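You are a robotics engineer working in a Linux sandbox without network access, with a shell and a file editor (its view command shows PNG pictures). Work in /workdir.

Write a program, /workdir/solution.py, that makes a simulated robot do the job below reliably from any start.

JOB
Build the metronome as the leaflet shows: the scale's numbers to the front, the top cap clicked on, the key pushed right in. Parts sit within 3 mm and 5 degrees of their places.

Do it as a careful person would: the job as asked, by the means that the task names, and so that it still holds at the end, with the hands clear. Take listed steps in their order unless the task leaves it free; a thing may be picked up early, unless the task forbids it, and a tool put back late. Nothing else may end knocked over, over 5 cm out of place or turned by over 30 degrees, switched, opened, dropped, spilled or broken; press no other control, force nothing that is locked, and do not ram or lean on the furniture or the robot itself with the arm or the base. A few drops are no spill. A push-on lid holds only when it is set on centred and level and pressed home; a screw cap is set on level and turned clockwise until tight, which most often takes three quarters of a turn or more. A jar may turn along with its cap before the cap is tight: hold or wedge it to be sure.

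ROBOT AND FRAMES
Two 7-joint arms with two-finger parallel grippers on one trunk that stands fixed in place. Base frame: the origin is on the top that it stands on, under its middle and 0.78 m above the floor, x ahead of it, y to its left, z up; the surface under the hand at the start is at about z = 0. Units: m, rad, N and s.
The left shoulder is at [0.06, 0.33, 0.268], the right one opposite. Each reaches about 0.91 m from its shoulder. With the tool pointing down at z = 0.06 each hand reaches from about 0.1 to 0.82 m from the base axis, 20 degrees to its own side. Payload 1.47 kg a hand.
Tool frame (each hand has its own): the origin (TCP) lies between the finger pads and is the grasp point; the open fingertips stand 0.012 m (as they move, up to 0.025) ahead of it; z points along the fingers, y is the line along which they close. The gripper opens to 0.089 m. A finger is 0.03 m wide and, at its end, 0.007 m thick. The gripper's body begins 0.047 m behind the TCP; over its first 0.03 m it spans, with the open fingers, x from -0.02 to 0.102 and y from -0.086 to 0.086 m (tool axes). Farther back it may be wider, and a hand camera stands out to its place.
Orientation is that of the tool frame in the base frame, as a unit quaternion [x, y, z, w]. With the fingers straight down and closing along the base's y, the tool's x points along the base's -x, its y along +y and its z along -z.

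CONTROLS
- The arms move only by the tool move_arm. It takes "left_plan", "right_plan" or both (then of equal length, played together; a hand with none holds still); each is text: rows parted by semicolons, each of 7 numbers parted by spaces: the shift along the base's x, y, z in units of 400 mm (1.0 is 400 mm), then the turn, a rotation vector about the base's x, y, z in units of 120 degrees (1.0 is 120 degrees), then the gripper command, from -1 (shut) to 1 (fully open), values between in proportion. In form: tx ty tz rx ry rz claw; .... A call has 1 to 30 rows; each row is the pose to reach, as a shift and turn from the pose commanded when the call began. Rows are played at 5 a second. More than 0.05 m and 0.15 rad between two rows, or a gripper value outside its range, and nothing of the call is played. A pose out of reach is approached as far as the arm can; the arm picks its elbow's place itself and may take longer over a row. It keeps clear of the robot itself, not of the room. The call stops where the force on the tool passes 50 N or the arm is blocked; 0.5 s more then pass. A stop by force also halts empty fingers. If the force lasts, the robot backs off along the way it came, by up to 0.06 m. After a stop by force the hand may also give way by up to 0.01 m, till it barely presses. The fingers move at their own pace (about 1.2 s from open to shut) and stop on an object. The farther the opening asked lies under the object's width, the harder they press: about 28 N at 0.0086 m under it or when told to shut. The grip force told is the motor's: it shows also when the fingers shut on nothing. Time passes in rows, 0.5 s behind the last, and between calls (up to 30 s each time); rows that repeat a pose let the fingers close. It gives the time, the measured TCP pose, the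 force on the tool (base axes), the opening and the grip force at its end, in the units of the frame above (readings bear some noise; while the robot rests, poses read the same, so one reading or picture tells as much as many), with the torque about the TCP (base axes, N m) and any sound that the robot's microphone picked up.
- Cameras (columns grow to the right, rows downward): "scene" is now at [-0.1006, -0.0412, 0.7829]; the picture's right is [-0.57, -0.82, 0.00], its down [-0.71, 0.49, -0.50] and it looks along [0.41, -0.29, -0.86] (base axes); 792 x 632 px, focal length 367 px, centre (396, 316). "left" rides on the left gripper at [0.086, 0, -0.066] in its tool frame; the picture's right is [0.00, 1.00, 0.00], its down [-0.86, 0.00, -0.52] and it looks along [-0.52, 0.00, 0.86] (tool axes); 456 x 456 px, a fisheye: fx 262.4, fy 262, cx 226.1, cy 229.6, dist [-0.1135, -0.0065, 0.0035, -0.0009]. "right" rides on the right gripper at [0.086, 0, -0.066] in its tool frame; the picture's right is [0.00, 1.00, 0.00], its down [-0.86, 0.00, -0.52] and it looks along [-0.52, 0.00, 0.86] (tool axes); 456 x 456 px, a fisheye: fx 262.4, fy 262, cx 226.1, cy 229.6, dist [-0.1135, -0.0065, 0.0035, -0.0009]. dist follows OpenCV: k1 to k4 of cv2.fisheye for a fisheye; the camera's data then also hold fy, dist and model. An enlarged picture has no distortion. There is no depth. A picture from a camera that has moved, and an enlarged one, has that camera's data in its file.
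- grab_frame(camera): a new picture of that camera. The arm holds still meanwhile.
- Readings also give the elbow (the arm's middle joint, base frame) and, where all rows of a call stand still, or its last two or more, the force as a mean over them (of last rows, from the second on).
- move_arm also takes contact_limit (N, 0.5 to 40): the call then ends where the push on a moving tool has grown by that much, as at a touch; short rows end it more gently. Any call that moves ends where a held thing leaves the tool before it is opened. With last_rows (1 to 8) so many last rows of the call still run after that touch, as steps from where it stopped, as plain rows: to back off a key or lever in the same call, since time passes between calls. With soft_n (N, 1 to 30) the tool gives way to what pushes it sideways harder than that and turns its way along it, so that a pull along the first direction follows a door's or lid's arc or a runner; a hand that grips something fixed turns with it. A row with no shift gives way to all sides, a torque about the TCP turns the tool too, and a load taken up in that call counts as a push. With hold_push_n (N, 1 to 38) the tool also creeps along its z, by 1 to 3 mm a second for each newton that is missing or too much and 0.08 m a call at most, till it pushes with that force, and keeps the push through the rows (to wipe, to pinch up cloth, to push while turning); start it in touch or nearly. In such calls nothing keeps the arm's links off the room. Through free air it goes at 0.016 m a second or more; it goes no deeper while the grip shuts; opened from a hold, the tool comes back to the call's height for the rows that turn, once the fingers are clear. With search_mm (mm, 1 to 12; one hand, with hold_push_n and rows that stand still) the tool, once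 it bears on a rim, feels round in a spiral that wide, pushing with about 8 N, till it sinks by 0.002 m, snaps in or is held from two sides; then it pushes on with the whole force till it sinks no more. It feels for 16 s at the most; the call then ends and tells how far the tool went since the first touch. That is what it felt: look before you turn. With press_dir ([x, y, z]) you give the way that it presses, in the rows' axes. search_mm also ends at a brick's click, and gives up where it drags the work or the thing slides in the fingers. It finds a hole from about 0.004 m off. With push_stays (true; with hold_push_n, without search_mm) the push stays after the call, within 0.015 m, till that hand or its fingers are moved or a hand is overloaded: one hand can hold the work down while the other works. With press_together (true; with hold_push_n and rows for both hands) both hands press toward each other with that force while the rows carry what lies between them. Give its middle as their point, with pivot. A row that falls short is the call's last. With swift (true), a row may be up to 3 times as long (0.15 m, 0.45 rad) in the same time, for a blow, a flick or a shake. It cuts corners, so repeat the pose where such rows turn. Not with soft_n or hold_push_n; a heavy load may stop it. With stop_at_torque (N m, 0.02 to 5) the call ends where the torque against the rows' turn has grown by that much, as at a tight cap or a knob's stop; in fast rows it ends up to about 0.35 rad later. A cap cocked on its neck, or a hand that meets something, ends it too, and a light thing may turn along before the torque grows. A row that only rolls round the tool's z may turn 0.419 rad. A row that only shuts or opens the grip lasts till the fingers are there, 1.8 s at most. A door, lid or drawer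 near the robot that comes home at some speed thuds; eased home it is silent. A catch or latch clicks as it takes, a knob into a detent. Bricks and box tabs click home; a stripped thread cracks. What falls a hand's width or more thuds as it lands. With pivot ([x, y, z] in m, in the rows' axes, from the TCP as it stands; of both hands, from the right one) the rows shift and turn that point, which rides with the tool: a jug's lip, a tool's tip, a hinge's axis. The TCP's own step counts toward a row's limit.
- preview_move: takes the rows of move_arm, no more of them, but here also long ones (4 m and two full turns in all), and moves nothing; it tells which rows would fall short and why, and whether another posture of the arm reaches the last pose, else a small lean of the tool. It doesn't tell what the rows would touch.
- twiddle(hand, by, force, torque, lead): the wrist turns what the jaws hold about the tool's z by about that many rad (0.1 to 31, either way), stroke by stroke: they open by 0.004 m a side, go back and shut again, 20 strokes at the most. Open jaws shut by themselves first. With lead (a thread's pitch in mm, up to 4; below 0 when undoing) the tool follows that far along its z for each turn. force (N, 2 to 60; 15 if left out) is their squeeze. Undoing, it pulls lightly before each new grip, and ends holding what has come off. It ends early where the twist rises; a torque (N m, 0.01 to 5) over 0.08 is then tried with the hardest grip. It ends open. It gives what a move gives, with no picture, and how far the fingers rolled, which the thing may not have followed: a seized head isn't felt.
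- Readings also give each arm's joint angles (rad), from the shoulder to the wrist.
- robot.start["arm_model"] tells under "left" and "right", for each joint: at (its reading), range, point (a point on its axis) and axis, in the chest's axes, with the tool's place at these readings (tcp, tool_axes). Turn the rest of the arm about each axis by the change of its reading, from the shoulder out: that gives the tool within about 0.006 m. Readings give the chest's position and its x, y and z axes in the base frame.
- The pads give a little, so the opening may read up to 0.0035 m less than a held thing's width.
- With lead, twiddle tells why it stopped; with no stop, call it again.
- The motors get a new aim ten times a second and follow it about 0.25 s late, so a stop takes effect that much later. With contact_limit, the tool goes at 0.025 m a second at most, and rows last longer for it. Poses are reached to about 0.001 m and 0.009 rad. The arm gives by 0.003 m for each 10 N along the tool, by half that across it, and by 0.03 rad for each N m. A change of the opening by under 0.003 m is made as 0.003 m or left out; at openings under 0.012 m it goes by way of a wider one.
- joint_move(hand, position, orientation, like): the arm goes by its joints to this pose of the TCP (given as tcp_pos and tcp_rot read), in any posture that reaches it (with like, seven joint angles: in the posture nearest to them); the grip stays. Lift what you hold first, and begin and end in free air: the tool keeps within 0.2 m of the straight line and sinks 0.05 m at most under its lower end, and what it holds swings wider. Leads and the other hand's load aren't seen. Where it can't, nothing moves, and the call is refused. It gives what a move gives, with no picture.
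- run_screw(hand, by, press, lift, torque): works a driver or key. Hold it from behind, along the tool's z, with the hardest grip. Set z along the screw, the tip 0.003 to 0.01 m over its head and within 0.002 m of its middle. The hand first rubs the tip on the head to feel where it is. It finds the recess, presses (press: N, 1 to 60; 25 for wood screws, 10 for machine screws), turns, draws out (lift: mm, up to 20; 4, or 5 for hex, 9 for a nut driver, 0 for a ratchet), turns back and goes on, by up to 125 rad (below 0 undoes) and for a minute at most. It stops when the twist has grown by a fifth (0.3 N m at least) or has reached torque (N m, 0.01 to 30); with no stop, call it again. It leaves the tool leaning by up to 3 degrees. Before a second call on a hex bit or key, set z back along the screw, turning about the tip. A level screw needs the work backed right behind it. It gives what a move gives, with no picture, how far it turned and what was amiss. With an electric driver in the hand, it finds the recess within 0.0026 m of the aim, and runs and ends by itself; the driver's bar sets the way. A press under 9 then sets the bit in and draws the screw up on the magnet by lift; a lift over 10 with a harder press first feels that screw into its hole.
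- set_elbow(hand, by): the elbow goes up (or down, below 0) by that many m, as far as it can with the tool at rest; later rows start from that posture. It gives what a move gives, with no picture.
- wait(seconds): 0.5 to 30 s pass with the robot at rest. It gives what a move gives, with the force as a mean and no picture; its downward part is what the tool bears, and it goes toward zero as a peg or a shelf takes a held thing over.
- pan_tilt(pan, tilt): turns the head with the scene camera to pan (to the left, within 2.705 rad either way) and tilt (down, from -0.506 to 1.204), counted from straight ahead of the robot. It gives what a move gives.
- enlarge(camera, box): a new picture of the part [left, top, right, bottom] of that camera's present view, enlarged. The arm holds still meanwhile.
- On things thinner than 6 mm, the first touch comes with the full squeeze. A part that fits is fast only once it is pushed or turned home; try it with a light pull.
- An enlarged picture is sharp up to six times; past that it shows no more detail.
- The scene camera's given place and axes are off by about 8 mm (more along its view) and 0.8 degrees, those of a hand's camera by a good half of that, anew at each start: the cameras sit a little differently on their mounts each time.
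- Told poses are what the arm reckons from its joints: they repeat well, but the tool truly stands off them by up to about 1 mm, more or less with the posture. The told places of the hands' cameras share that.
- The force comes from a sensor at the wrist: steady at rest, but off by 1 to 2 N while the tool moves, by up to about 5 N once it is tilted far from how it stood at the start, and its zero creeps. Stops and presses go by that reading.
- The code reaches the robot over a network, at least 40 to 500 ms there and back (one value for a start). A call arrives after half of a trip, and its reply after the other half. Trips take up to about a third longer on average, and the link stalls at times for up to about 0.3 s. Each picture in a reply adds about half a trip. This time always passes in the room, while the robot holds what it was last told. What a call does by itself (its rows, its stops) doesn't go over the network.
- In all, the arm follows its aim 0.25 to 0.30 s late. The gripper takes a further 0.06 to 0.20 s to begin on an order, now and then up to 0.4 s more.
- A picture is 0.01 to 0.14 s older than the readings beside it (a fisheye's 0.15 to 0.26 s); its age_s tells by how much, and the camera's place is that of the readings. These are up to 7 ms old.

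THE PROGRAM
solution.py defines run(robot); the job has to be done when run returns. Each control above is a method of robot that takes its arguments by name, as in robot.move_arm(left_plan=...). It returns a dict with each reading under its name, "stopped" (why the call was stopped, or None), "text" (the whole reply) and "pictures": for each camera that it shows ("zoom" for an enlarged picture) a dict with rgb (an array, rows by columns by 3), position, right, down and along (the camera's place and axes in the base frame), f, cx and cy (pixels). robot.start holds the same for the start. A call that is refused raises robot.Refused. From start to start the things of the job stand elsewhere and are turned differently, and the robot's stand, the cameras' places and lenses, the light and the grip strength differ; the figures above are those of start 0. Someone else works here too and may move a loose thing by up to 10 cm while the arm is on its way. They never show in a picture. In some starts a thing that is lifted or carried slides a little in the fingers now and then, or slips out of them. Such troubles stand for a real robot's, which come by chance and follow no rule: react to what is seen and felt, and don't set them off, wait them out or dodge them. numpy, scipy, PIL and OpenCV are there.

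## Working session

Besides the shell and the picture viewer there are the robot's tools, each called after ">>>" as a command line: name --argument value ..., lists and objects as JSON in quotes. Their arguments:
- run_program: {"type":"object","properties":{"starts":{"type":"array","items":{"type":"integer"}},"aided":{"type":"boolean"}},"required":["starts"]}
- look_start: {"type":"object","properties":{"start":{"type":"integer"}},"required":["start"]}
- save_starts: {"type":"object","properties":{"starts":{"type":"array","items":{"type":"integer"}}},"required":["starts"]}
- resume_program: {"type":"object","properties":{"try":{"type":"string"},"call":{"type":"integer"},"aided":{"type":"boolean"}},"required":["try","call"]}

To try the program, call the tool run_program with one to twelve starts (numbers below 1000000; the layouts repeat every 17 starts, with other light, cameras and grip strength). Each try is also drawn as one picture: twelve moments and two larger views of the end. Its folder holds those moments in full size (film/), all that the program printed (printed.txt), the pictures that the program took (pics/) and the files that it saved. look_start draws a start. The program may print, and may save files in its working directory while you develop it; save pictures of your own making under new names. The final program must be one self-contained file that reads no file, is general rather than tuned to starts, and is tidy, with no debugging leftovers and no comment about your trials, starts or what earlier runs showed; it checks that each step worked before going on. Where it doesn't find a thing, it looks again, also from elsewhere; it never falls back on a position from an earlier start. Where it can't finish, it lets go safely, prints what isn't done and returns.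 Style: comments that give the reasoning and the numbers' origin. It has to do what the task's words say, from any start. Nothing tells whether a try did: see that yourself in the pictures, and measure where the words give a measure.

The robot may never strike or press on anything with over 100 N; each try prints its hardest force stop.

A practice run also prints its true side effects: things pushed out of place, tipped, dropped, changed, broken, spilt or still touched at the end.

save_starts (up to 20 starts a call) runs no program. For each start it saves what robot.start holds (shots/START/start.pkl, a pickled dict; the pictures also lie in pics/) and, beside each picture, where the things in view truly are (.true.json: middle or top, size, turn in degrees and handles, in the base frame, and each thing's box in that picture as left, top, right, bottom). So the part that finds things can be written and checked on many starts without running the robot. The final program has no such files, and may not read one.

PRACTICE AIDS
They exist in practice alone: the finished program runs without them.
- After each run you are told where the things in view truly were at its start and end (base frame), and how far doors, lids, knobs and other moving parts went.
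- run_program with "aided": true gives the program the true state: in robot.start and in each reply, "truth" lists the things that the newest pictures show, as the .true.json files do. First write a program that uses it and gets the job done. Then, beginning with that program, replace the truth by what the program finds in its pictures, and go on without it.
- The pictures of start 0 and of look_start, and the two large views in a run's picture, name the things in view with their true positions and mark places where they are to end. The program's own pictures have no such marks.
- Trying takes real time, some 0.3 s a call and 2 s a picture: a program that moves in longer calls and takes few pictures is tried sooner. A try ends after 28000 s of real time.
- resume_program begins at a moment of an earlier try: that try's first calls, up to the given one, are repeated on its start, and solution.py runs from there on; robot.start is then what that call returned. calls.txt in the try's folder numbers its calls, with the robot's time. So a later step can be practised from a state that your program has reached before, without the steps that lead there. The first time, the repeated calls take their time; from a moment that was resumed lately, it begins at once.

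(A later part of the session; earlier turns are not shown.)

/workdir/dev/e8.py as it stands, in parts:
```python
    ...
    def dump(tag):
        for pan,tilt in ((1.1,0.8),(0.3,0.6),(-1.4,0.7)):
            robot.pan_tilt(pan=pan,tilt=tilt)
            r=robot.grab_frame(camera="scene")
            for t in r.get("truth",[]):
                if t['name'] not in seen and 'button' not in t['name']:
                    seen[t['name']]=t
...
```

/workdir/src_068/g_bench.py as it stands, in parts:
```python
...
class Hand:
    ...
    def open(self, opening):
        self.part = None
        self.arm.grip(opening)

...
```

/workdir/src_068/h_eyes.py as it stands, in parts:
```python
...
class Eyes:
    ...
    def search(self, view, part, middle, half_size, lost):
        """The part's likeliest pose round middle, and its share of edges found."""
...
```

```bash
cd /workdir && cat > dev/x_text.py <<'E'
def run(robot):
    s=robot.start
    print(s.get('stopped'))
    print(s.get('text'))
E
cp dev/x_text.py solution.py; cat src/h_eyes.py
```

```text
# ---------------------------------------------------------------------- eyes

SURE = 0.55             # true fits find over half of their edges
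FOUND = 0.42            # chance fits of all but the smallest part find a third at the most
GLIMPSED = 0.35         # enough where a part is known to be, though partly hidden
STANDING = (4, 4, 0.5, 0.3, 0.3, 5)     # spreads for a part that stands on the mat
IN_HAND = (2, 1, 2, 0.7, 1.5, 1)        # and for one in the fingers, in the tool's axes
# How a part may give way in the fingers: how far down, within what spreads, and by how much
# that fit must be the better one. The cap rolls on its knob; the key's height shows poorly;
# the scale's long edges fit at any height, so that only its foot tells.
SLIDES = {"cap": ([0], (2, 0.7, 3, 8, 8, 4), 0.06), "key": ([8], (1, 1, 6, 0.7, 1.5, 1), 0.1),
          "scale": ([12, 30], (1, 1, 9, 0.7, 5, 1), 0.01), "any": ([12], (1, 1, 9, 0.7, 5, 1), 0.06)}
# For looking over the board: the y looked at, the distance and the hand's yaw.
LOOKOUTS = ((-0.2, 0.48, -90), (0.2, 0.38, -90), (0.03, 0.4, 90), (0.25, 0.3, 90),
            (-0.15, 0.42, 90), (-0.3, 0.42, 0), (0, 0.45, 0))


def best(results):
    return max(results, key=lambda result: result[1], default=(None, 0.0))


class Eyes:
    """Takes the camera round, and keeps the parts' poses on the bench up to date."""

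    def __init__(self, robot, bench, hand, helper):
        self.bench, self.hand, self.arm = bench, hand, hand.arm
        self.camera, self.side = Camera(robot, self.arm), Camera(robot, helper.arm, self.arm)
        self.first_views = []   # of the board, before anything was moved

    def fly(self, place, yaw, lean=0):
        """A move high over the bench, for as long as nothing is known of it."""
        goal = hand_pose(place, yaw * DEG, lean * DEG)
        rows = rows_between(self.arm.aim, goal, swing=yaw * DEG - self.arm.wound_yaw())
        if self.arm.play(rows + [goal] * 2):
            raise Trouble("the arm was stopped on its way")

    def sightings(self, x, y):
        """Seeks the plinth from over (x, y), then looks at it from all round. Returns views with its poses."""
        shape, sightings = self.bench["plinth"].shape, []

        def sight(view, middles, half_size, stances):
            pose, share = best(fit_pose([view], shape, pose, (5, 5, 5, 0.5, 0.5, 2)) for middle in middles
                               for pose in sweep(view, shape, middle, half_size, stances, 3))
            note("sight", share)
            if share > FOUND:
                sightings.append((view, pose))
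            return pose

        self.fly((x, y, 0.33), -90, 20)
        # The mount's error is greatest along the view, which makes the plinth seem higher or lower.
        middles = np.array([(0.28, y, BOARD_TOP + off * MM) for off in range(-24, 25, 12)])
        first = sight(self.camera.look([(0.1, y - 0.25, 0), (0.45, y + 0.25, 0)]),
                      middles, (0.12, 0.2), headings(range(-20, 21, 4)))
        for yaw, lean in ((110, 20), (90, -10), (30, 0), (-60, -10), (-150, 0)) if sightings else ():
            fingers = hand_pose((0, 0, 0), yaw * DEG, lean * DEG)[:2, 2]
            self.fly((*first[:2, 3] - 0.1 * fingers, 0.25), yaw, lean)
            sight(self.camera.look(apply(first, shape.corners), 0.03),
                  [place_of(first)], (0.04, 0.04), [turn(z=yaw_of(first))])
        return sightings

    def calibrate(self):
        """Finds the plinth, and with it the board and the right camera's true mount."""
        self.fly((0.2, -0.65, 0.33), -130)
        # The work lies before the right arm: straight ahead of it, or to one side.
        for x, y in ((0.29, -0.33), (0.29, -0.48), (0.23, -0.26)):
            self.camera.mount = self.camera.told_mount
            sightings = self.sightings(x, y)
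            if len(sightings) >= 4:
                board, miss = self.camera.calibrate(sightings, np.array(rectangle((-60, 60), (-60, 60), 14)) * MM)
                note("board", board, "miss", miss)
                if miss < 8:        # pixels: the arm's own error makes a few, a false sighting tens of them
                    self.bench.board = self.bench["plinth"].pose = board
                    return
        raise Trouble("the plinth is not to be seen")

    def calibrate_side(self):
        """Corrects the left camera's mount, so that it shows the plinth where the right one does."""
        plinth = self.bench["plinth"]
        view = self.side.look(plinth.corners(), 0.04)
        pose, share = fit_pose([view], plinth.shape, plinth.pose, (8, 8, 8, 0.4, 0.4, 0.4), tries=6)
        note("side", inv(plinth.pose) @ pose, share)
        if share > GLIMPSED:
            self.side.mount = inv(view.tool) @ plinth.pose @ inv(pose) @ view.camera

    def side_view(self, part, points):
        """For a slim part, a list with the left camera's picture of the points.

        The right camera lies in the plane between the fingers, and so can hardly
        tell how such a part has slid or swung in that plane.
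        """
        calibrated = self.side.mount is not self.side.told_mount
        return [self.side.look(points, 0.025)] if part.slim and calibrated else []

    def look_at(self, point, distance, half_size, yaw=-90, slant=0):
        """Takes the empty hand to where it sees the point, from about that side."""
        self.arm.set_opening(FULL_OPENING)
        skin = hand_skin(FULL_OPENING)
        for further, change, lean in product((0, 0.05, 0.1, 0.15), (0, 20, -20, 45, -45, 90, -90, 135, -135, 180),
                                             (18 - slant, 18 - slant / 2, 5, -10)):
            pose = hand_pose((0, 0, 0), (yaw + change) * DEG, lean * DEG)
            # Past the fingers, the view is free round a line 18 degrees off the tool's axis.
            seen = place_of(self.camera.mount) + apply(turn(y=-18 * DEG), (0, 0, distance + further))
            pose = moved_to(pose, point - apply(pose, seen))
            if (self.bench.spare_reach(pose) > 0.02 and self.bench.winding(pose) > -150 * DEG
                    and self.bench.gap(apply(pose, skin), 3 * CLEAR) > 2 * CLEAR):
                self.hand.travel(pose)
                return self.camera.look([point], half_size)
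        raise Trouble("there is no place to look from")

    def search(self, view, part, middle, half_size, lost):
        """The part's likeliest pose round middle, and its share of edges found."""
        bench = self.bench
        screens = bench.things(*lost)
        likely = [part.pose] if part.fitted else [part.goal()] if part.tries and part.base.fitted else []
        for pose in likely + ([] if part.holder is None else [bench.board @ part.holder]):
            if view.shows(apply(pose, part.shape.corners)).all():
                views = [view] + self.side_view(part, apply(pose, part.shape.corners))
                pose, share = fit_pose(views, part.shape, pose, part.play, screens, tries=3)
                note("likely", part.name, inv(bench.board) @ pose, share)
                if share > FOUND + part.chance:
                    return pose, 1.0
        if part.holder is not None:
            return None, 0.0

        def stands_free(pose):
            """What seems to stand within another thing is a part of that."""
            inside = min(part.shape.gap(apply(inv(pose) @ there, shape.points()), CLEAR)
                         for shape, there in screens)
            return min(inside, bench.gap(apply(pose, part.shape.corners), CLEAR, *lost) / 3) > -1.5 * MM

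        yaws = np.arange(-40, 41, 4) if part.fitted else np.arange(0, 360 / len(part.twins), 8)
        poses = sweep(view, part.shape, np.r_[middle[:2], BOARD_TOP], half_size, headings(yaws), 8)
        return best(result for result in (fit_pose([view], part.shape, pose, STANDING) for pose in poses)
                    if stands_free(result[0]))

    def survey(self, parts):
        """Looks over the board, from one place after another, till the parts are found."""
        bench, views = self.bench, []
        found = {part: (None, 0.0) for part in parts}
        for y, distance, yaw in LOOKOUTS:
            lost = [part for part in parts if found[part][1] < SURE]
            if not lost and len(views) >= 3:
                break
            middle = apply(bench.board, (-0.02, y, 0))
            views.append(self.look_at(middle, distance, 0.5 * distance, yaw))
            for part in sorted(lost, key=lambda part: -part.size):
                pose, share = self.search(views[-1], part, middle, (0.14, 0.4 * distance), lost)
                note("find", part.name, inv(bench.board) @ pose, share) if share > 0.4 else None
                if share > max(found[part][1], FOUND):
                    found[part] = pose, share
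                    bench.put(part, pose)
                if found[part][1]:
                    lost.remove(part)
        self.first_views = self.first_views or views
        for part in parts:
            if not part.fitted:
                part.pose, part.astray = found[part][0], False
        part = bench.loose()[0]
        # After a mishap, the part whose turn it is gets a closer look.
        if found[part][1] < (SURE if part.tries < 2 else 1) or part.doubts > 1:
            self.hunt(part, views)

    def look_round(self, part):
        """Close views of the part from over it and from three sides."""
        middle = apply(part.pose, part.middle)
        return [self.look_at(middle, 0.19 + part.size / 2, 0.03 + 0.6 * part.size, yaw, slant)
                for yaw, slant in ((-90, 0), (-110, 35), (0, 35), (110, 35))]

    def leads(self, part, views):
        """Yields poses at which a part that may have fallen seems to be, the likeliest first."""
        bench = self.bench
        if part.pose is not None:
            yield part.pose
        if part.presses:
            yield part.goal()
        lists = [sweep(view, part.shape, apply(bench.board, (-0.02, y, 0)), (0.45 * distance,) * 2,
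                       part.stances(), 40, before)
                 for view, before, (y, distance, _) in zip(views, self.first_views, LOOKOUTS)]
        # The third lookout is over the plinth.
        lists.append(sweep(views[2], part.shape, apply(bench["plinth"].pose, (0, 0, PLINTH_TOP)),
                           (PLINTH_HALF,) * 2, part.stances(), 5, self.first_views[2]))
        if part.last_held is not None:
            lists.sort(key=lambda poses: norm(apply(poses[0], part.middle) - place_of(part.last_held)))
            lists.insert(2, [bench.landing(part, part.last_held)])
        for poses in zip_longest(*lists):
            yield from (pose for pose in poses if pose is not None and min(bench.gaps(part, pose)[:3]) > -6 * MM)

    def make_out(self, part, views):
        """The pose near the part's own that fits the views best, however it lies, and its share."""
        bench = self.bench
        screens, middle = bench.things(part), apply(part.pose, part.middle)
        floor = np.r_[middle[:2], bench.floor(middle)]

        def refine(pose, share_of_spreads):
            longest = pose[:3, :3] @ part.length
            about = shift(*apply(pose, part.middle)) @ turn(z=np.arctan2(longest[1], longest[0]))
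            spreads = np.multiply(share_of_spreads, (part.size / MM / 10, 4, 12, 12, 12, 5))
            fitted, share = fit_pose(views, part.shape, pose, spreads, screens, about, 2)
            return (fitted, share) if bench.bears(part, fitted) else (pose, 0.0)

        starts = [part.pose] + sweep(views[0], part.shape, floor, (0.04, 0.04), part.stances(), 5)
        results = [refine(start, 1) for start in starts]
        if part.name == "scale":        # it may even have landed on its foot
            results += [fit_pose(views, part.shape, shift(*floor) @ heading, (12, 12, 0.5, 1, 1, 25), screens, tries=2)
                        for heading in headings((0, 90))]
        pose = best(refine(best(results)[0] @ spin, 0.5) for spin in part.look_alikes)[0]
        if len(part.twins) > 2:         # it is round: the y axis is laid level, for the fingers to close along
            pose = pose @ turn(z=np.arctan2(pose[2, 1], pose[2, 0]))
        pose, share = refine(pose, 0.15)
        # A thin part's shadow tilts its fit by up to 15 degrees: what all but lies flat does lie flat.
        flat = part.nearest_rest(pose, bench.floor(apply(pose, part.middle)))
        if any(grip.low for grip in part.grips) and np.abs(apply(pose - flat, part.shape.corners)).max() < 5 * MM:
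            pose = refine(flat, (0.15, 0.15, 0, 0, 0, 0.3))[0]
        # The fewer edges are in view, the more easily they find their like by chance.
        seen, whole = (sum(len(view.edges(part.shape, pose, hiding)) for view in views)
                       for hiding in ([(bench.surroundings, bench.board), *screens], ()))
        return pose, share * min(0.5 + seen / max(whole, 1), 1)

    def hunt(self, part, views):
        """Follows up one lead after another, till the part is made out."""
        surveyed, visited, results = part.pose, list(part.dead_ends), []
        for part.pose in self.leads(part, views):
            middle = apply(part.pose, part.middle)
            if part.pose is surveyed or all(norm(middle - other) > 0.025 for other in visited):
                visited.append(middle)
                try:
                    results.append(self.make_out(part, self.look_round(part)))
                    note("hunt", part.name, middle / MM, apply(results[-1][0], part.middle) / MM, tilt_of(results[-1][0]) / DEG, results[-1][1])
                except Trouble:
                    continue
                if results[-1][1] < GLIMPSED:
                    part.dead_ends.append(middle)
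                # The more leads have shown nothing better, the less it takes.
                if best(results)[1] > SURE + part.chance - 0.02 * (len(results) - 1) or len(results) == 7:
                    break
        pose, share = best(results)
        part.pose, part.doubts = surveyed, 0
        if share > FOUND + part.chance and (surveyed is None or cdist(
                apply(pose, part.shape.corners), part.corners()).min(axis=1).max() > 4 * MM):
            part.pose, part.astray, part.tumbled = pose, True, True

    def read_scale(self, scale):
        """Tells by the print which face of a scale that has tumbled is its front, and which end its top.

        The back is blank, and so are the lowest 30 mm of the front.
        """
        views = self.look_round(scale)
        strip = np.array([[(-2, y, z) for y in np.arange(-6, 6.1, 0.5)] for z in np.arange(34, 146, 0.5)]) * MM

        def evidence(pose):
            total = 0
            for view in views:
                if unit(place_of(view.camera) - apply(pose, scale.middle)) @ pose[:3, 0] < -0.25:
                    grey = sample(view.rgb.mean(axis=2).astype(np.float32) + 4, view.project(apply(pose, strip)))
                    marks = np.abs(cv2.GaussianBlur(grey, (0, 0), 1.2) / cv2.blur(grey, (3, 21)) - 1).mean(axis=1)
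                    # Print varies the brightness by 4 percent and more, a blank face by under one.
                    shown = view.shows(apply(pose, strip[:, 12]), self.bench.things(scale))
                    total += (np.minimum(marks[shown], 0.04) - 0.015).sum()
            # With nothing else to go by, its foot lies nearest to where the foot was.
            far = norm(place_of(pose) - place_of(scale.pose if scale.last_held is None else scale.last_held))
            note("print", total, far)
            return total - far

        scale.pose = max((scale.pose @ flip @ spin for flip in flips(75) for spin in spins(2)), key=evidence)

    def read_cap(self, cap):
        """Tells which of the cap's sides is the longer. Like the case's top, it is 0.6 mm off square."""
        view = self.look_at(place_of(cap.pose), 0.3, 0.04)
        self.see(cap, view=view)
        strip = np.array([[(x, y, 8) for x in np.arange(23, 30, 0.1)] for y in np.arange(-20, 20, 0.2)]) * MM

        def rim(spin):
            """Where the wood's red ends. The bevel's glint makes it fall once before, further in."""
            red, green, _ = sample(view.rgb, view.project(apply(cap.pose @ spin, strip))).mean(axis=0).T
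            redness = (red - green) / (red + green + 30)
            fall = np.maximum(redness[:-4] - redness[4:], 0)
            return np.flatnonzero(fall >= 0.4 * fall.max())[-1]

        back, left, front, right = map(rim, spins(4))
        note("rim", back + front - left - right)
        if back + front < left + right:
            cap.pose = cap.pose @ turn(z=90 * DEG)

    def see(self, part, turns=(np.eye(4),), view=None):
        """Measures a part from where the hand is."""
        view = view or self.camera.look(part.corners(), 0.015)
        pose, share = best(fit_pose([view], part.shape, part.pose @ spin,
                                    STANDING if part.holder is None else part.play,
                                    self.bench.things(part), tries=3) for spin in turns)
        note("see", part.name, inv(part.pose) @ pose, share)
        # A fit that has wandered far may have found a few edges of a part that is further off still.
        if share < (0.4 if norm(place_of(pose) - place_of(part.pose)) < 4 * MM else SURE):
            part.doubts += 1
            raise Trouble("the %s is not where it was" % part.name)
        part.pose = pose

    def see_held(self, views=None, must=True):
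        """Measures how the part lies in the fingers: it may have slid down or swung."""
        hand, part = self.hand, self.hand.part
        views = views or [self.camera.look(part.corners(), 0.02)] + self.side_view(part, part.corners())
        tool, screens = views[0].tool, self.bench.things(part)
        pads = tool @ shift(z=0.012)
        pose, share = fit_pose(views, part.shape, tool @ hand.taken, IN_HAND, screens, pads, 3)
        depths, spreads, margin = SLIDES.get(part.name, SLIDES["any"])
        slid, slid_share = best(fit_pose(views, part.shape, shift(z=-depth * MM) @ tool @ hand.taken, spreads,
                                         screens, hand_pose(place_of(pads), yaw_of(tool)), 4) for depth in depths)
        if slid_share > share + margin and norm(apply(pose - slid, part.shape.corners), axis=1).max() > 3 * MM:
            pose, share, hand.taken = slid, slid_share, inv(tool) @ slid
            note("SLID")
        note("held", part.name, inv(tool @ hand.hold) @ pose, share, slid_share)
        if share > GLIMPSED:
            part.pose, hand.hold = pose, inv(tool) @ pose
            hand.taken = hand.hold if part.slim else hand.taken
        elif must:
            raise Trouble("the %s can't be made out in the fingers" % part.name)

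    def line_up(self, part, mouth, seen):
        """Measures the held part and the thing seen in the same pictures. mouth: where it is to go in."""
        both = [*part.corners(), *seen.corners()]
        views = [self.camera.look(both, 0.008), *self.side_view(part, both),
                 self.camera.look([apply(mouth, part.nose), apply(part.pose, part.nose)], 0.03)]
        self.see_held(views)
        screens = self.bench.things(seen) if seen in self.bench.kit else [(part.shape, part.pose)]
        pose, share = fit_pose(views, seen.shape, seen.pose, np.multiply(seen.play, 0.7), screens, tries=3)
        note("base", seen.name, inv(seen.pose) @ pose, share)
        if share < GLIMPSED - 0.05:     # it lies in the hand's shadow
            raise Trouble("the %s is not where it was" % seen.name)
        if part.name != "case":     # which hides too much of the plinth for a close measure
            self.bench.put(seen, pose)

    def inspect(self, part):
        """Measures a part on its seat, and those by it, from two sides. Returns them."""
        names = {"scale": [], "rod": ["movement", "scale"], "case": [],
                 "weight": ["plinth", "movement", "scale", "rod"]}
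        things = [self.bench[name] for name in names.get(part.name, [part.base.name])] + [part]
        size = max(thing.size for thing in things)
        middle = np.minimum(apply(part.pose, part.middle), (1, 1, 0.11 if part.slim else 1))
        views = [self.look_at(middle, 0.19 + size / 2, 0.02 + 0.6 * size, yaw, 40) for yaw in part.sides]
        views += self.side_view(part, np.vstack([thing.corners() for thing in things]))
        for thing in things:
            screens, about = self.bench.things(thing), thing.pose @ shift(*thing.nose)
            pose, share = fit_pose(views, thing.shape, thing.pose, thing.play, screens, about, 4)
            if thing is part:
                # It may also stand proud of its seat, and then askew unless a hole guides it.
                spreads = np.add(part.play, 0 if part.name == "key" else 2)
                proud = fit_pose(views, part.shape, part.goal(5 * MM), spreads, screens, about, 4)
                note("proud", inv(part.goal()) @ proud[0], proud[1])
                pose, share = proud if proud[1] > share + 0.06 else (pose, share)
            note("check", thing.name, inv(thing.goal() if thing.base else self.bench.board) @ pose, share)
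            if share > GLIMPSED + thing.chance:
                self.bench.put(thing, pose)
            elif thing is part or thing.name in ("scale", "rod"):
                thing.fitted = False
                raise Trouble("the %s is not on its seat" % thing.name)
        return things

    def see_weight(self):
        """Measures the weight through the case's window. Returns whether it was made out."""
        plinth, weight = self.bench["plinth"], self.bench["weight"]
        close = self.look_at(place_of(weight.ideal()), 0.26, 0.04, 165, 30)
        wide = self.camera.look(plinth.corners(), 0.02)
        self.bench.put(plinth, fit_pose([wide], plinth.shape, plinth.pose, plinth.play,
                                        self.bench.things(plinth), tries=3)[0])
        weight.pose, share = fit_pose([close], weight.shape, weight.ideal(), (2.5, 2.5, 0.2, 1, 1, 0), tries=4)
        note("window", weight.off_centre() / MM, share)
        return share > GLIMPSED / 2     # it is dark in there
```

>>> resume_program --try "069_start3016" --call 228

```text
start 3016: the program ran to its end; ended at 468 s after 0 calls; force stops 0; side effects: none; picture: runs/070_start3016/film.png
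truly, at the start (base frame, m): clockwork movement middle [0.22, -0.185, 0.028], turned -82.0 degrees; tempo scale middle [0.309, -0.175, 0.083], turned -90.0 degrees; pendulum rod middle [0.302, -0.103, 0.086], turned -90.0 degrees; sliding weight middle [0.312, -0.214, 0.016], turned -173.0 degrees; pyramid case middle [0.216, -0.479, 0.1], turned 80.0 degrees; winding key middle [0.211, -0.601, 0.022], turned -90.0 degrees; top cap middle [0.296, -0.595, 0.022], turned -90.0 degrees; battery tester middle [0.587, 0.049, 0.563], turned 2.0 degrees; rechargeable battery middle [0.562, 0.127, 0.547], turned -75.0 degrees; mug middle [0.588, -0.119, 0.588], turned -95.0 degrees; desk calculator seven button middle [0.546, -0.265, 0.561], slid to -0.0 (shut 0.0, open 0.003); desk calculator eight button middle [0.572, -0.26, 0.561], slid to -0.0 (shut 0.0, open 0.003); desk calculator nine button middle [0.597, -0.255, 0.561], slid to -0.0 (shut 0.0, open 0.003); desk calculator four button middle [0.551, -0.29, 0.561], slid to -0.0 (shut 0.0, open 0.003); desk calculator middle [0.588, -0.275, 0.549], turned 11.0 degrees; desk calculator five button middle [0.577, -0.285, 0.561], slid to -0.0 (shut 0.0, open 0.003)
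truly, at the end (base frame, m): clockwork movement middle [0.257, -0.309, 0.044], turned -91.0 degrees; tempo scale middle [0.255, -0.309, 0.127], turned -91.0 degrees; pendulum rod middle [0.239, -0.311, 0.115], turned -105.0 degrees; sliding weight middle [0.239, -0.312, 0.135], turned -9.0 degrees; pyramid case middle [0.216, -0.479, 0.1], turned 80.0 degrees; top cap middle [0.296, -0.595, 0.022], turned -90.0 degrees; leaflet middle [0.45, -0.31, 0.154], turned -90.0 degrees; metronome plinth middle [0.259, -0.31, 0.023], turned -90.0 degrees; project board middle [0.259, -0.31, 0.019], turned -90.0 degrees; rechargeable battery middle [0.562, 0.127, 0.547], turned -75.0 degrees; battery tester middle [0.587, 0.049, 0.563], turned 2.0 degrees; cell phone middle [0.589, 0.025, 0.545], turned -80.0 degrees; desk calculator seven button middle [0.546, -0.265, 0.561], slid to -0.0 (shut 0.0, open 0.003); desk calculator four button middle [0.551, -0.29, 0.561], slid to -0.0 (shut 0.0, open 0.003); battery tester test button middle [0.608, 0.03, 0.576], slid to -0.0 (shut 0.0, open 0.003); desk calculator one button middle [0.556, -0.316, 0.561], slid to -0.0 (shut 0.0, open 0.003)
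truly, parts that move: desk calculator seven button slides from 0 (shut) to 3 (open) mm: -0 at the start, -0 to -0 on the way, -0 at the end; desk calculator eight button slides from 0 (shut) to 3 (open) mm: -0 at the start, -0 to -0 on the way, -0 at the end; desk calculator nine button slides from 0 (shut) to 3 (open) mm: -0 at the start, -0 to -0 on the way, -0 at the end; desk calculator four button slides from 0 (shut) to 3 (open) mm: -0 at the start, -0 to -0 on the way, -0 at the end; desk calculator five button slides from 0 (shut) to 3 (open) mm: -0 at the start, -0 to -0 on the way, -0 at the end; ultrasonic cleaner start button slides from 0 (shut) to 3 (open) mm: -0 at the start, -0 to -0 on the way, -0 at the end; ultrasonic cleaner lid turns from 0 (shut) to 100 (open) degrees: -0 at the start, -0 to -0 on the way, -0 at the end; desk calculator one button slides from 0 (shut) to 3 (open) mm: -0 at the start, -0 to -0 on the way, -0 at the end
stopped in row 15 (right hand): the arm was blocked (upper arm on something outside); the commanded pose is now the measured one
t: 468.1
left_tcp_pos: [0.258, 0.2104, 0.4491]
left_tcp_rot: [-0.001, 0.954, -0.298, -0.001]
left_force: [-0.3, -0.4, 0.2]
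left_wrist_torque: [0.07, -0.06, 0.03]
left_opening: 0.0
left_grip_force: 22.5
left_joint angles: [0.682, -1.007, -0.34, 2.262, 0.253, 1.58, -2.646]
left_elbow: [-0.1009, 0.4831, 0.466]
right_tcp_pos: [0.2363, -0.3171, 0.2973]
right_tcp_rot: [0.513, 0.858, -0.012, 0.023]
right_force: [0.1, -0.6, -0.6]
right_wrist_torque: [0.09, 0.01, -0.01]
right_opening: 0.0889
right_grip_force: 0.0
right_joint angles: [2.058, -1.761, -0.417, 2.47, -0.63, 2.403, -0.396]
right_elbow: [0.2169, -0.5822, 0.2602]
right joints allow a turn about the tool's z of: [5.76, -2.269]
the right upper arm leant on something, up to 52 N
chest position: [-0.0, 0.0001, 0.2679]
chest axes: [[1.0, 0.0, 0.0], [0.0, 1.0, 0.0], [0.0, 0.0, 1.0]]
head pan, tilt: [-0.574, 1.019]
hardest press of base, trunk or arm so far: 51 N
stops so far: 1
stopped in row 15 (right hand): the arm was blocked (upper arm on something outside); the commanded pose is now the measured one
```

View /workdir/runs/070_start3016/film.png

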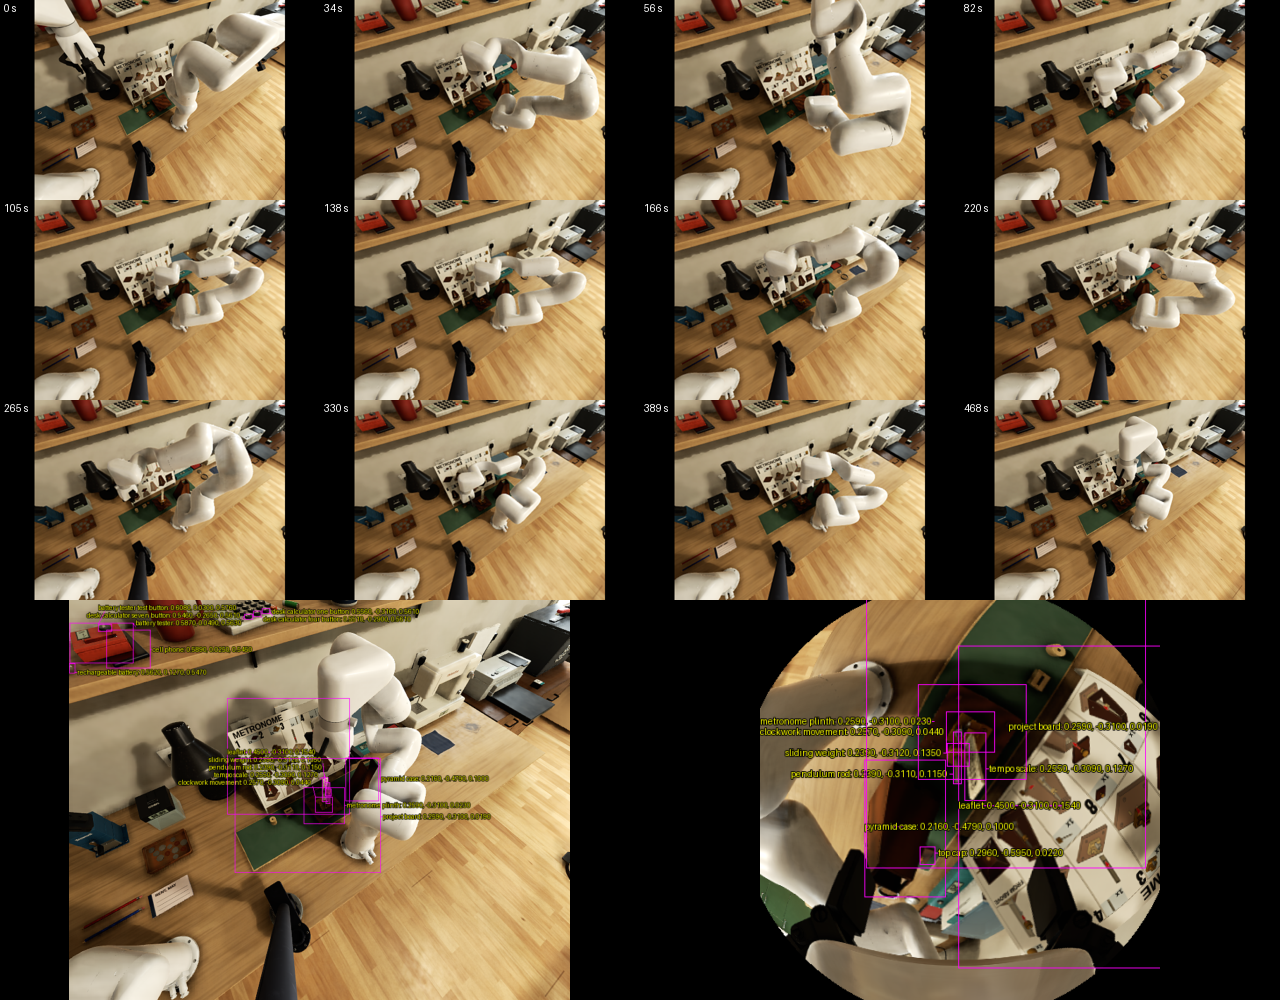

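```bash
cd /workdir && cp dev/final_d.py solution.py; cat dev/build.sh; cat dev/lab.py; ls dev; ls runs/*/log.pkl | wc -l; ls runs/*/log.pkl | sed 's/runs.//;s/_.*//' | uniq -c | awk '{printf "%s:%s ",$2,$1}'
```

```text
cd /workdir; cat src/[a-z]_*.py $1 dev/logger.py > solution.py; python -c "import solution"
import sys,glob; sys.path.insert(0,'/workdir/dev')
from off import loadlog,picviews,sheet,CAMR,pickle
for _f in sorted(glob.glob('/workdir/src/[a-z]_*.py')): exec(compile(open(_f).read(),_f,'exec'))
np.set_printoptions(precision=2,suppress=True,linewidth=170)
TOLD=shift(0.08647,0.0010,-0.06563); TOLD[:3,:3]=CAMR
from types import SimpleNamespace as NS
def arms(o,tool): return [NS(opening=a,pose=b) for a,b in (o if isinstance(o,list) else [(o,tool)])]
def mkviews(run,mount=None,opening=0.089):
    return {k:View(p,camera_pose(p)@inv(TOLD),TOLD if mount is None else mount,arms(opening,camera_pose(p)@inv(TOLD))) for k,p in picviews(run).items()}
def six(T): return np.r_[place_of(T)/MM,turn_of(T)/DEG]
def draw(v,items,k=2,screens=()):
    im=cv2.resize(v.rgb,None,fx=k,fy=k,interpolation=cv2.INTER_CUBIC)
    for j,(s,T) in enumerate(items):
        P=apply(T,s.outline(place_of(inv(T)@v.camera))[:,:3]); P=P[v.shows(P,[i for n,i in enumerate(items) if n!=j]+list(screens))]
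        for u in v.project(P): cv2.circle(im,tuple(((u+.5)*k*8-4).astype(int)),8 if k>1 else 4,[(0,255,255),(255,0,255),(0,255,0),(255,255,0)][j%4],-1,cv2.LINE_AA,3)
    return im
def edge_report(shape,obs,reach=1.2,names=None):
    """obs: (view,pose,screens). Per edge: best displacement (mm) and radius change."""
    out=[]
    for i,e in enumerate(list(shape.edges)+list(shape.barrels)):
        s=Shape(); s.solids=shape.solids
        if isinstance(e,tuple): s.barrels=[e]; P=e[0][:,:3]; t=e[0][0,3:]; kind='barrel'
        else: s.edges=[e]; P=e[:,:3]; t=e[0,3:]; kind='line' if np.allclose(e[:,3:],t) else 'ring'
        c=P.mean(0); A=[];b=[];w=[]
        for v,T,sc in obs:
            m=v.match(s,T,reach*MM,sc)
            if not m: continue
            r=m.misses(T); J=[(m.misses(T@shift(*d))-r)/1e-4 for d in np.eye(3)*1e-4]
            p0=m.points.copy(); d=p0-c
            if kind=='barrel': d-=np.outer(d@t,t)
            m.points=p0+unit(d)*1e-4*(kind!='line'); J.append((m.misses(T)-r)/1e-4)
            A.append(np.array(J).T); b.append(-r/MM); w.append(m.trust**2/(1+(m.pixel/0.0003)**2))
        if not A: continue
        A=np.vstack(A);b=np.concatenate(b);w=np.concatenate(w);x=np.zeros(4)
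        if w.sum()<8: continue
        for _ in range(20):
            W=w/(1+((A@x-b)/0.2)**2); x=np.linalg.solve(A.T*W@A+np.eye(4)*0.3,A.T*W@b)
        print(i,kind,(c/MM).round(1),'xyz'[np.abs(t).argmax()] if kind!='ring' else 'r%.1f'%(norm(P[0]-c)/MM),x,'n%d'%w.sum(),'mad %.2f'%np.median(abs(A@x-b)))
def note(*a): print(*[six(x) if getattr(x,'shape',0)==(4,4) else x for x in a])
def loadfits(run):
    L=loadlog(run); F=pickle.load(open(glob.glob(f'/workdir/runs/{run}/fits.pkl')[0],'rb')); V={}; S={}
    def sh(n):
        if n not in S: S[n]=globals()[n+'_shape']()
        return S[n]
    for f in F:
        for c,tool,m,o in f['views']:
            if c not in V: V[c]=View(L[c][2]['pictures']['zoom'],tool,m,arms(o,tool)); V[c].call=c; V[c].opening=o
        f['call']=c; f['views']=[V[v[0]] for v in f['views']]; f['name']=f['shape']; f['shape']=sh(f['shape']); f['screens']=[(sh(n),p) for n,p in f['screens'] if n]
    return F
def refit(f,**k): return fit_pose(**{**{q:f[q] for q in('views','shape','pose','spreads','screens','about','tries')},**k})
import os
if os.path.exists('/tmp/m.png'): os.remove('/tmp/m.png')
def crop(v,P,half,n=300):
    u=v.project(np.array([P]))[0]; s=v.focal/norm(P-place_of(v.camera))*half
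    M=np.array([[2*s/n,0,u[0]-s],[0,2*s/n,u[1]-s]])
    return cv2.warpAffine(v.rgb,M,(n,n),flags=cv2.WARP_INVERSE_MAP|cv2.INTER_CUBIC)
base.py
build.sh
calls.py
capdata.py
e1.py
e2.py
e3.py
e4.py
e5.py
e6.py
e7.py
e8.py
ed.py
end.py
fell.py
final.py
final_a.py
final_b.py
final_c.py
final_d.py
hunts.py
jt.py
lab.py
leads.py
lean.py
logger.py
m0.npy
mock.py
mont.py
n.sh
off.py
p.py
plan.py
pm.py
q.py
replan.py
replay.sh
rows.py
show.py
slip.sh
starts.py
swing.py
tr.py
upto.py
x_case.py
x_drop.py
x_elbow.py
x_peek.py
x_replay.py
x_roll.py
x_side.py
x_slip.py
x_stat.py
x_text.py
x_tip.py
x_window.py
146
005:1 006:1 007:1 008:3 009:1 010:1 011:1 012:1 013:1 014:1 015:1 016:1 017:1 018:2 019:4 020:1 021:8 022:10 023:6 024:1 025:4 026:1 027:6 028:1 029:6 030:4 031:8 032:1 033:2 034:11 035:3 037:3 038:12 046:8 048:8 049:5 050:6 052:2 066:1 067:1 068:6 
```

```bash
cd /workdir && cat dev/logger.py; cat > dev/joints.py <<'E'
# collects joints/elbow/text of all logged runs into /workdir/dev/joints.pkl
import pickle,glob,os,re,numpy as np
f='/workdir/dev/joints.pkl'
D=pickle.load(open(f,'rb')) if os.path.exists(f) else {}
for p in sorted(glob.glob('/workdir/runs/*/log.pkl')):
    r=p.split('/')[-2]
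    if r in D: continue
    try: L=pickle.load(open(p,'rb'))
    except Exception as e: print(r,e); continue
    D[r]=[(n,k,{q:v for q,v in o.items() if q not in('pictures','truth')}) for n,k,o in L]
pickle.dump(D,open(f,'wb'))
E
time python dev/joints.py; python - <<'E'
import pickle,re,numpy as np
D=pickle.load(open('/workdir/dev/joints.pkl','rb'))
for r,L in D.items():
    Z=[(o['right_elbow'][2],i) for i,(n,k,o) in enumerate(L) if 'right_elbow' in o]
    hits=[(i,l) for i,(n,k,o) in enumerate(L) for l in (o.get('text') or '').split('\n') if re.search('leant|blocked|touch|brush|bump',l) and 'force on the tool' not in l]
    print(r,len(L),min(Z),[(i,l[:70]) for i,l in hits[:3]])
E
```

```text
# ---- development harness (not part of the final program)
import pickle as _pk, traceback as _tb, cv2 as _cv
class _Log:
    def __init__(s,r):
        s._r=r; s.Refused=r.Refused; s.start=r.start; s.log=[]; s._add('start',{},r.start)
    def _add(s,n,k,o):
        o=dict(o); o['pictures']={c:{**p,'rgb':_cv.imencode('.png',p['rgb'])[1]} for c,p in o.get('pictures',{}).items()}
        s.log.append((n,k,o))
    def __getattr__(s,n):
        f=getattr(s._r,n)
        def g(**k):
            try: o=f(**k)
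            except s._r.Refused as e:
                s.log.append((n,k,{'refused':str(e)})); raise
            s._add(n,k,o); return o
        return g
_run=run
def run(robot):
    global _LOG
    _LOG=r=_Log(robot)
    try: _run(r)
    except Exception: _tb.print_exc(file=__import__('sys').stdout)
    finally: _pk.dump(r.log,open('log.pkl','wb'))

def heard(arm):
    import re
    return re.findall(r'heard[^\n;]*',arm.reply['text'])
def _fmt(x):
    if isinstance(x,np.ndarray):
        if x.shape==(4,4): x=np.r_[place_of(x)/MM,turn_of(x)/DEG]
        return '['+' '.join('%.1f'%v for v in x.ravel())+']'
    return '%.2f'%x if isinstance(x,(float,np.floating)) else str(x)
def note(*a):
    open('notes.txt','a').write('%d '%(len(_LOG.log)-1)+' '.join(map(_fmt,a))+'\n')
_fit_pose=fit_pose; _FITS=[]; _look=Camera.look
def _lk(s,*a,**k):
    v=_look(s,*a,**k); v.call=len(_LOG.log)-1; v.opening=[(a.opening,a.pose) for a in s.arms]; return v
Camera.look=_lk
def fit_pose(views,shape,pose,spreads,screens=(),about=None,tries=0):
    r=_fit_pose(views,shape,pose,spreads,screens,about,tries)
    nm=lambda s:getattr(s,'name',None)
    _FITS.append(dict(views=[(v.call,v.tool,v.mount,v.opening) for v in views],shape=nm(shape),pose=pose,spreads=spreads,screens=[(nm(s),p) for s,p in screens],about=about,tries=tries,out=r))
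    _pk.dump(_FITS,open('fits.pkl','wb'))
    return r
for _n in [n for n in list(globals()) if n.endswith('_shape')]:
    def _w(f,n):
        def g(*a):
            s=f(*a); s.name=n[:-6]; return s
        return g
    globals()[_n]=_w(globals()[_n],_n)
005_start0 119 (0.2201, 70) []
006_start0 70 (0.147, 58) []
007_start0 41 (0.3501, 35) []
008_start0 26 (0.32, 20) []
008_start14 26 (0.3249, 20) []
008_start5 26 (0.3212, 16) [(2, 'the left forearm leant on something, up to 62 N'), (2, 'stopped in row 16 (left hand): the arm was blocked (forearm on somethi')]
009_start1 21 (0.399, 15) []
010_start1 78 (0.3969, 77) [(62, 'the right tool went since the first touch: [-0.0022, 0.0003, -0.001]')]
011_start1 128 (0.3681, 60) []
012_start1 31 (0.401, 15) []
013_start1 240 (0.4632, 4) []
014_start1 95 (0.3269, 91) []
015_start1 56 (0.402, 15) [(55, 'stopped in row 2 (right hand): the arm was blocked (arm near the robot')]
016_start1 227 (0.264, 133) [(63, 'the right tool went since the first touch: [0.0002, 0.0023, -0.012]'), (117, 'the right tool went since the first touch: [0.0016, -0.0017, -0.0006]'), (209, 'the right tool went since the first touch: [-0.0003, 0.0071, 0.001]')]
017_start1 88 (0.348, 82) [(58, 'the right tool went since the first touch: [0.0002, 0.0023, -0.0121]')]
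018_start1 261 (0.2569, 168) []
018_start3 234 (0.2238, 190) [(2, 'the left forearm leant on something, up to 71 N'), (2, 'stopped in row 15 (left hand): the arm was blocked (forearm on somethi'), (58, 'the right tool went since the first touch: [-0.0028, 0.0029, -0.0121]')]
019_start16 158 (0.365, 148) [(2, 'the left forearm leant on something, up to 26 N'), (3, 'the left forearm leant on something, up to 21 N'), (4, 'the left forearm leant on something, up to 19 N')]
019_start2 108 (0.3271, 106) [(2, 'the left forearm leant on something, up to 15 N'), (3, 'the left forearm leant on something, up to 12 N'), (4, 'the left forearm leant on something, up to 12 N')]
019_start7 159 (0.376, 43) []
019_start9 84 (0.3359, 78) []
020_start2 7 (0.5648, 0) []
021_start10 269 (0.374, 42) []
021_start16 271 (0.2552, 223) [(57, 'the right tool went since the first touch: [0.0009, 0.0003, -0.012]'), (224, 'the right tool went since the first touch: [-0.0007, 0.0055, 0.0016]')]
021_start2 187 (0.334, 155) [(67, 'the right tool went since the first touch: [-0.0025, 0.0025, -0.012]')]
021_start4 244 (0.2248, 196) [(210, 'the right tool went since the first touch: [-0.0008, 0.0083, 0.0013]')]
021_start6 249 (0.325, 21) [(209, 'the right tool went since the first touch: [0.0012, 0.0061, -0.0006]')]
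021_start7 247 (0.3771, 43) []
021_start8 264 (0.383, 47) [(62, 'the right tool went since the first touch: [-0.0008, -0.0008, -0.0118]'), (224, 'the right tool went since the first touch: [-0.0008, 0.0059, 0.0005]')]
021_start9 99 (0.388, 53) [(72, 'the right tool went since the first touch: [0.0023, 0.001, -0.0008]'), (80, 'the right tool went since the first touch: [0.0016, -0.0014, -0.0005]'), (88, 'the right tool went since the first touch: [-0.003, 0.0, -0.0003]')]
022_start0 573 (0.3171, 567) [(59, 'the right tool went since the first touch: [0.002, 0.0007, -0.0012]'), (73, 'the right tool went since the first touch: [-0.0021, 0.002, -0.012]')]
022_start11 330 (0.2221, 251) [(59, 'the right tool went since the first touch: [-0.0027, -0.0002, -0.012]'), (253, 'the right tool went since the first touch: [0.0001, 0.0102, 0.0005]')]
022_start12 258 (0.232, 202) [(63, 'the right tool went since the first touch: [-0.0003, -0.0012, -0.012]')]
022_start13 282 (0.2289, 231) [(70, 'the right tool went since the first touch: [0.0004, 0.0035, -0.012]')]
022_start14 223 (0.374, 212) [(71, 'the right tool went since the first touch: [0.0001, -0.0023, -0.0002]'), (99, 'the right tool went since the first touch: [0.0001, -0.0029, -0.0005]'), (107, 'the right tool went since the first touch: [-0.0004, -0.003, -0.0006]')]
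022_start15 321 (0.2279, 200) [(57, 'the right tool went since the first touch: [-0.0019, -0.0013, -0.012]'), (86, 'the right tool went since the first touch: [0.0011, -0.0023, -0.0005]')]
022_start16 588 (0.2258, 360) [(58, 'the right tool went since the first touch: [-0.0015, -0.0005, -0.012]')]
022_start2 330 (0.2079, 322) [(65, 'the right tool went since the first touch: [-0.0033, -0.0008, -0.0119]')]
022_start5 459 (0.2419, 414) [(280, 'the right tool went since the first touch: [-0.0026, 0.0085, 0.0019]')]
022_start9 168 (0.3309, 146) []
023_start0 224 (0.353, 129) [(78, 'the right tool went since the first touch: [-0.0033, 0.0023, -0.0119]'), (129, 'the right tool went since the first touch: [-0.0025, 0.0001, -0.0004]'), (137, 'the right tool went since the first touch: [-0.0005, -0.0016, -0.0003]')]
023_start11 214 (0.3541, 43) [(59, 'the right tool went since the first touch: [-0.0021, 0.0014, -0.0119]'), (95, 'the right tool went since the first touch: [-0.0022, -0.0004, -0.0009]'), (103, 'the right tool went since the first touch: [-0.0028, 0.0003, -0.0013]')]
023_start14 270 (0.226, 223) [(71, 'the right tool went since the first touch: [-0.0015, 0.0002, -0.012]')]
023_start16 278 (0.2302, 215) [(58, 'the right tool went since the first touch: [-0.0026, -0.0001, -0.0002]')]
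023_start2 329 (0.3309, 270) [(73, 'the right tool went since the first touch: [0.0004, -0.0026, -0.0008]'), (81, 'the right tool went since the first touch: [-0.0004, -0.0008, -0.012]'), (109, 'the right tool went since the first touch: [0.0022, -0.0011, -0.0003]')]
023_start5 338 (0.3281, 35) [(89, 'the right tool went since the first touch: [0.0008, 0.0017, -0.012]')]
024_start11 12 (0.3809, 0) []
025_start0 362 (0.3862, 152) [(64, 'the right tool went since the first touch: [-0.0031, -0.0006, -0.012]')]
025_start11 277 (0.233, 227) [(65, 'the right tool went since the first touch: [0.0003, -0.001, -0.012]'), (242, 'the right tool went since the first touch: [-0.0021, 0.0074, 0.001]')]
025_start5 291 (0.413, 21) [(63, 'the right tool went since the first touch: [-0.0029, 0.0004, -0.0122]'), (250, 'the right tool went since the first touch: [-0.0019, 0.0077, 0.0004]')]
025_start9 290 (0.2268, 268) [(78, 'the right tool went since the first touch: [-0.0016, 0.0029, -0.0119]'), (112, 'the right tool went since the first touch: [0.0007, 0.0024, -0.026]')]
026_start9 30 (0.2249, 17) []
027_start18 299 (0.2549, 177) []
027_start20 287 (0.223, 224) [(74, 'the right tool went since the first touch: [0.0013, 0.0026, -0.0121]'), (238, 'the right tool went since the first touch: [0.0011, 0.0057, -0.0003]')]
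027_start21 287 (0.2299, 231) []
027_start23 461 (0.2851, 407) [(97, 'the right tool went since the first touch: [-0.0036, 0.0014, -0.012]'), (344, 'the right tool went since the first touch: [-0.0019, 0.0107, 0.0036]')]
027_start24 324 (0.2279, 266) [(283, 'the right tool went since the first touch: [-0.0014, 0.007, 0.001]')]
027_start25 301 (0.185, 91) [(74, 'the right tool went since the first touch: [-0.0038, 0.0023, -0.0119]'), (250, 'the right tool went since the first touch: [-0.004, 0.0057, -0.0018]')]
028_start25 5 (0.3701, 0) []
029_start26 418 (0.2309, 356) []
029_start27 521 (0.226, 249) []
029_start28 378 (0.2239, 330) []
029_start29 398 (0.2282, 326) []
029_start30 309 (0.23, 260) []
029_start31 355 (0.2289, 284) []
030_start26 366 (0.231, 257) [(99, 'the right tool went since the first touch: [-0.002, -0.0019, -0.012]')]
030_start27 360 (0.2289, 238) [(69, 'the right tool went since the first touch: [-0.0028, 0.0019, -0.0119]')]
030_start32 281 (0.233, 221) []
030_start33 316 (0.2308, 261) []
031_start0 165 (0.257, 114) []
031_start1 265 (0.2431, 119) []
031_start2 210 (0.2261, 179) []
031_start3 262 (0.2261, 236) []
031_start4 263 (0.263, 237) []
031_start5 281 (0.2029, 136) []
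031_start6 204 (0.2259, 178) []
031_start7 214 (0.23, 188) []
032_start32 12 (0.2128, 8) []
033_start2 428 (0.2279, 279) [(87, 'the right tool went since the first touch: [-0.0026, 0.0011, -0.0119]')]
033_start7 324 (0.2339, 274) [(69, 'the right tool went since the first touch: [0.0004, -0.0029, -0.0002]')]
034_start0 37 (0.3648, 30) []
034_start11 33 (0.3959, 15) []
034_start2 35 (0.384, 25) []
034_start23 51 (0.3299, 34) []
034_start25 33 (0.3871, 26) []
034_start27 33 (0.394, 25) []
034_start28 33 (0.3949, 15) []
034_start29 49 (0.3401, 34) []
034_start30 49 (0.3391, 34) []
034_start31 33 (0.3869, 26) []
034_start5 35 (0.369, 26) []
035_start0 306 (0.1939, 177) [(70, 'the right tool went since the first touch: [-0.0023, 0.0021, -0.0119]')]
035_start10 248 (0.341, 183) []
035_start12 194 (0.341, 171) []
037_start11 409 (0.2259, 357) [(101, 'the right tool went since the first touch: [-0.003, 0.002, -0.0119]')]
037_start14 287 (0.282, 181) [(100, 'the right tool went since the first touch: [-0.0021, 0.0026, -0.0119]')]
037_start8 315 (0.1951, 262) [(115, 'the right tool went since the first touch: [-0.0017, 0.0011, -0.0119]')]
038_start34 290 (0.232, 228) [(69, 'the right tool went since the first touch: [0.0014, 0.0012, -0.0119]')]
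038_start35 358 (0.217, 224) [(110, 'the right tool went since the first touch: [0.0004, 0.0034, -0.012]')]
038_start36 306 (0.2271, 260) [(73, 'the right tool went since the first touch: [-0.0018, 0.0014, -0.0119]')]
038_start37 105 (0.3351, 40) [(78, 'the right upper arm leant on something, up to 16 N'), (79, 'the right upper arm leant on something, up to 5 N'), (80, 'the right upper arm leant on something, up to 8 N')]
038_start38 312 (0.2339, 240) [(85, 'the right tool went since the first touch: [-0.0029, 0.0013, -0.0119]')]
038_start39 392 (0.2221, 315) [(72, 'the right tool went since the first touch: [-0.0021, 0.0031, -0.0119]')]
038_start40 394 (0.2271, 334) [(105, 'the right tool went since the first touch: [-0.0018, 0.0023, -0.0119]')]
038_start41 432 (0.2219, 163) []
038_start42 338 (0.2311, 284) [(109, 'the right tool went since the first touch: [-0.0027, -0.0003, -0.0012]'), (124, 'the right tool went since the first touch: [-0.0027, 0.0002, -0.001]')]
038_start43 344 (0.2289, 297) [(106, 'the right tool went since the first touch: [-0.0003, 0.0019, -0.0121]')]
038_start44 285 (0.2289, 221) []
038_start45 364 (0.23, 252) [(69, 'the right tool went since the first touch: [-0.0005, 0.0014, -0.012]')]
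046_start147 297 (0.226, 238) [(71, 'the right tool went since the first touch: [-0.0019, -0.0003, -0.012]')]
046_start232 395 (0.228, 335) [(94, 'the right tool went since the first touch: [-0.001, 0.0018, -0.0121]')]
046_start261 343 (0.229, 280) [(71, 'the right tool went since the first touch: [0.0003, -0.0009, -0.012]')]
046_start266 349 (0.2249, 295) []
046_start326 292 (0.2211, 232) [(77, 'the right tool went since the first touch: [-0.0016, 0.0018, -0.012]')]
046_start37 384 (0.2288, 353) [(96, 'the right tool went since the first touch: [-0.0006, 0.0025, -0.012]')]
046_start419 336 (0.2289, 278) [(108, 'the right tool went since the first touch: [0.0005, -0.0025, -0.0001]')]
046_start572 321 (0.223, 267) [(71, 'the right tool went since the first touch: [-0.0004, -0.0029, -0.0117]')]
048_start1001 319 (0.231, 255) []
048_start1004 306 (0.181, 175) []
048_start1010 45 (0.3069, 35) []
048_start1012 308 (0.229, 239) [(85, 'the right tool went since the first touch: [-0.0003, 0.0019, -0.0119]')]
048_start1013 359 (0.227, 314) []
048_start1014 312 (0.2251, 258) [(71, 'the right tool went since the first touch: [-0.0018, 0.0027, -0.012]')]
048_start1015 338 (0.2339, 267) []
048_start1016 320 (0.2289, 255) [(73, 'the right tool went since the first touch: [-0.0026, 0.002, -0.0119]')]
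049_start1001 501 (0.227, 301) [(72, 'the right tool went since the first touch: [0.0007, -0.0021, -0.0001]')]
049_start1010 564 (0.2349, 325) [(70, 'the right tool went since the first touch: [0.0008, -0.0008, -0.0119]')]
049_start1023 715 (0.2241, 264) [(106, 'the right tool went since the first touch: [0.0005, -0.0026, -0.0001]'), (709, 'the right upper arm leant on something, up to 34 N'), (709, 'stopped in row 26 (right hand): the arm was blocked (upper arm on some')]
049_start1031 594 (0.2289, 256) [(78, 'the right tool went since the first touch: [0.0003, 0.002, -0.0119]')]
049_start1048 587 (0.2321, 274) []
050_start1001 415 (0.1811, 201) []
050_start1004 361 (0.1759, 189) []
050_start1010 675 (0.235, 311) [(71, 'the right tool went since the first touch: [-0.0002, -0.0009, -0.012]')]
050_start1023 407 (0.2189, 357) []
050_start1031 493 (0.2309, 228) [(71, 'the right tool went since the first touch: [0.0009, 0.0028, -0.012]')]
050_start1048 338 (0.2368, 253) []
052_start2010 338 (0.2309, 222) []
052_start2013 361 (0.2281, 292) [(87, 'the right tool went since the first touch: [0.0, -0.0009, -0.012]')]
066_start3007 115 (0.3772, 79) []
067_start3007 40 (0.416, 34) []
068_start1001 368 (0.1689, 274) [(82, 'the right tool went since the first touch: [-0.0003, 0.0022, -0.012]')]
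068_start1023 680 (0.1771, 330) []
068_start1031 512 (0.237, 274) []
068_start1048 481 (0.2259, 282) []
068_start3002 1099 (0.1691, 276) [(79, 'the right tool went since the first touch: [-0.0035, 0.0002, -0.0119]')]
068_start3007 659 (0.173, 550) [(204, 'the right tool went since the first touch: [0.0007, 0.0017, -0.012]')]
real	0m9.013s
user	0m5.593s
sys	0m2.426s
```

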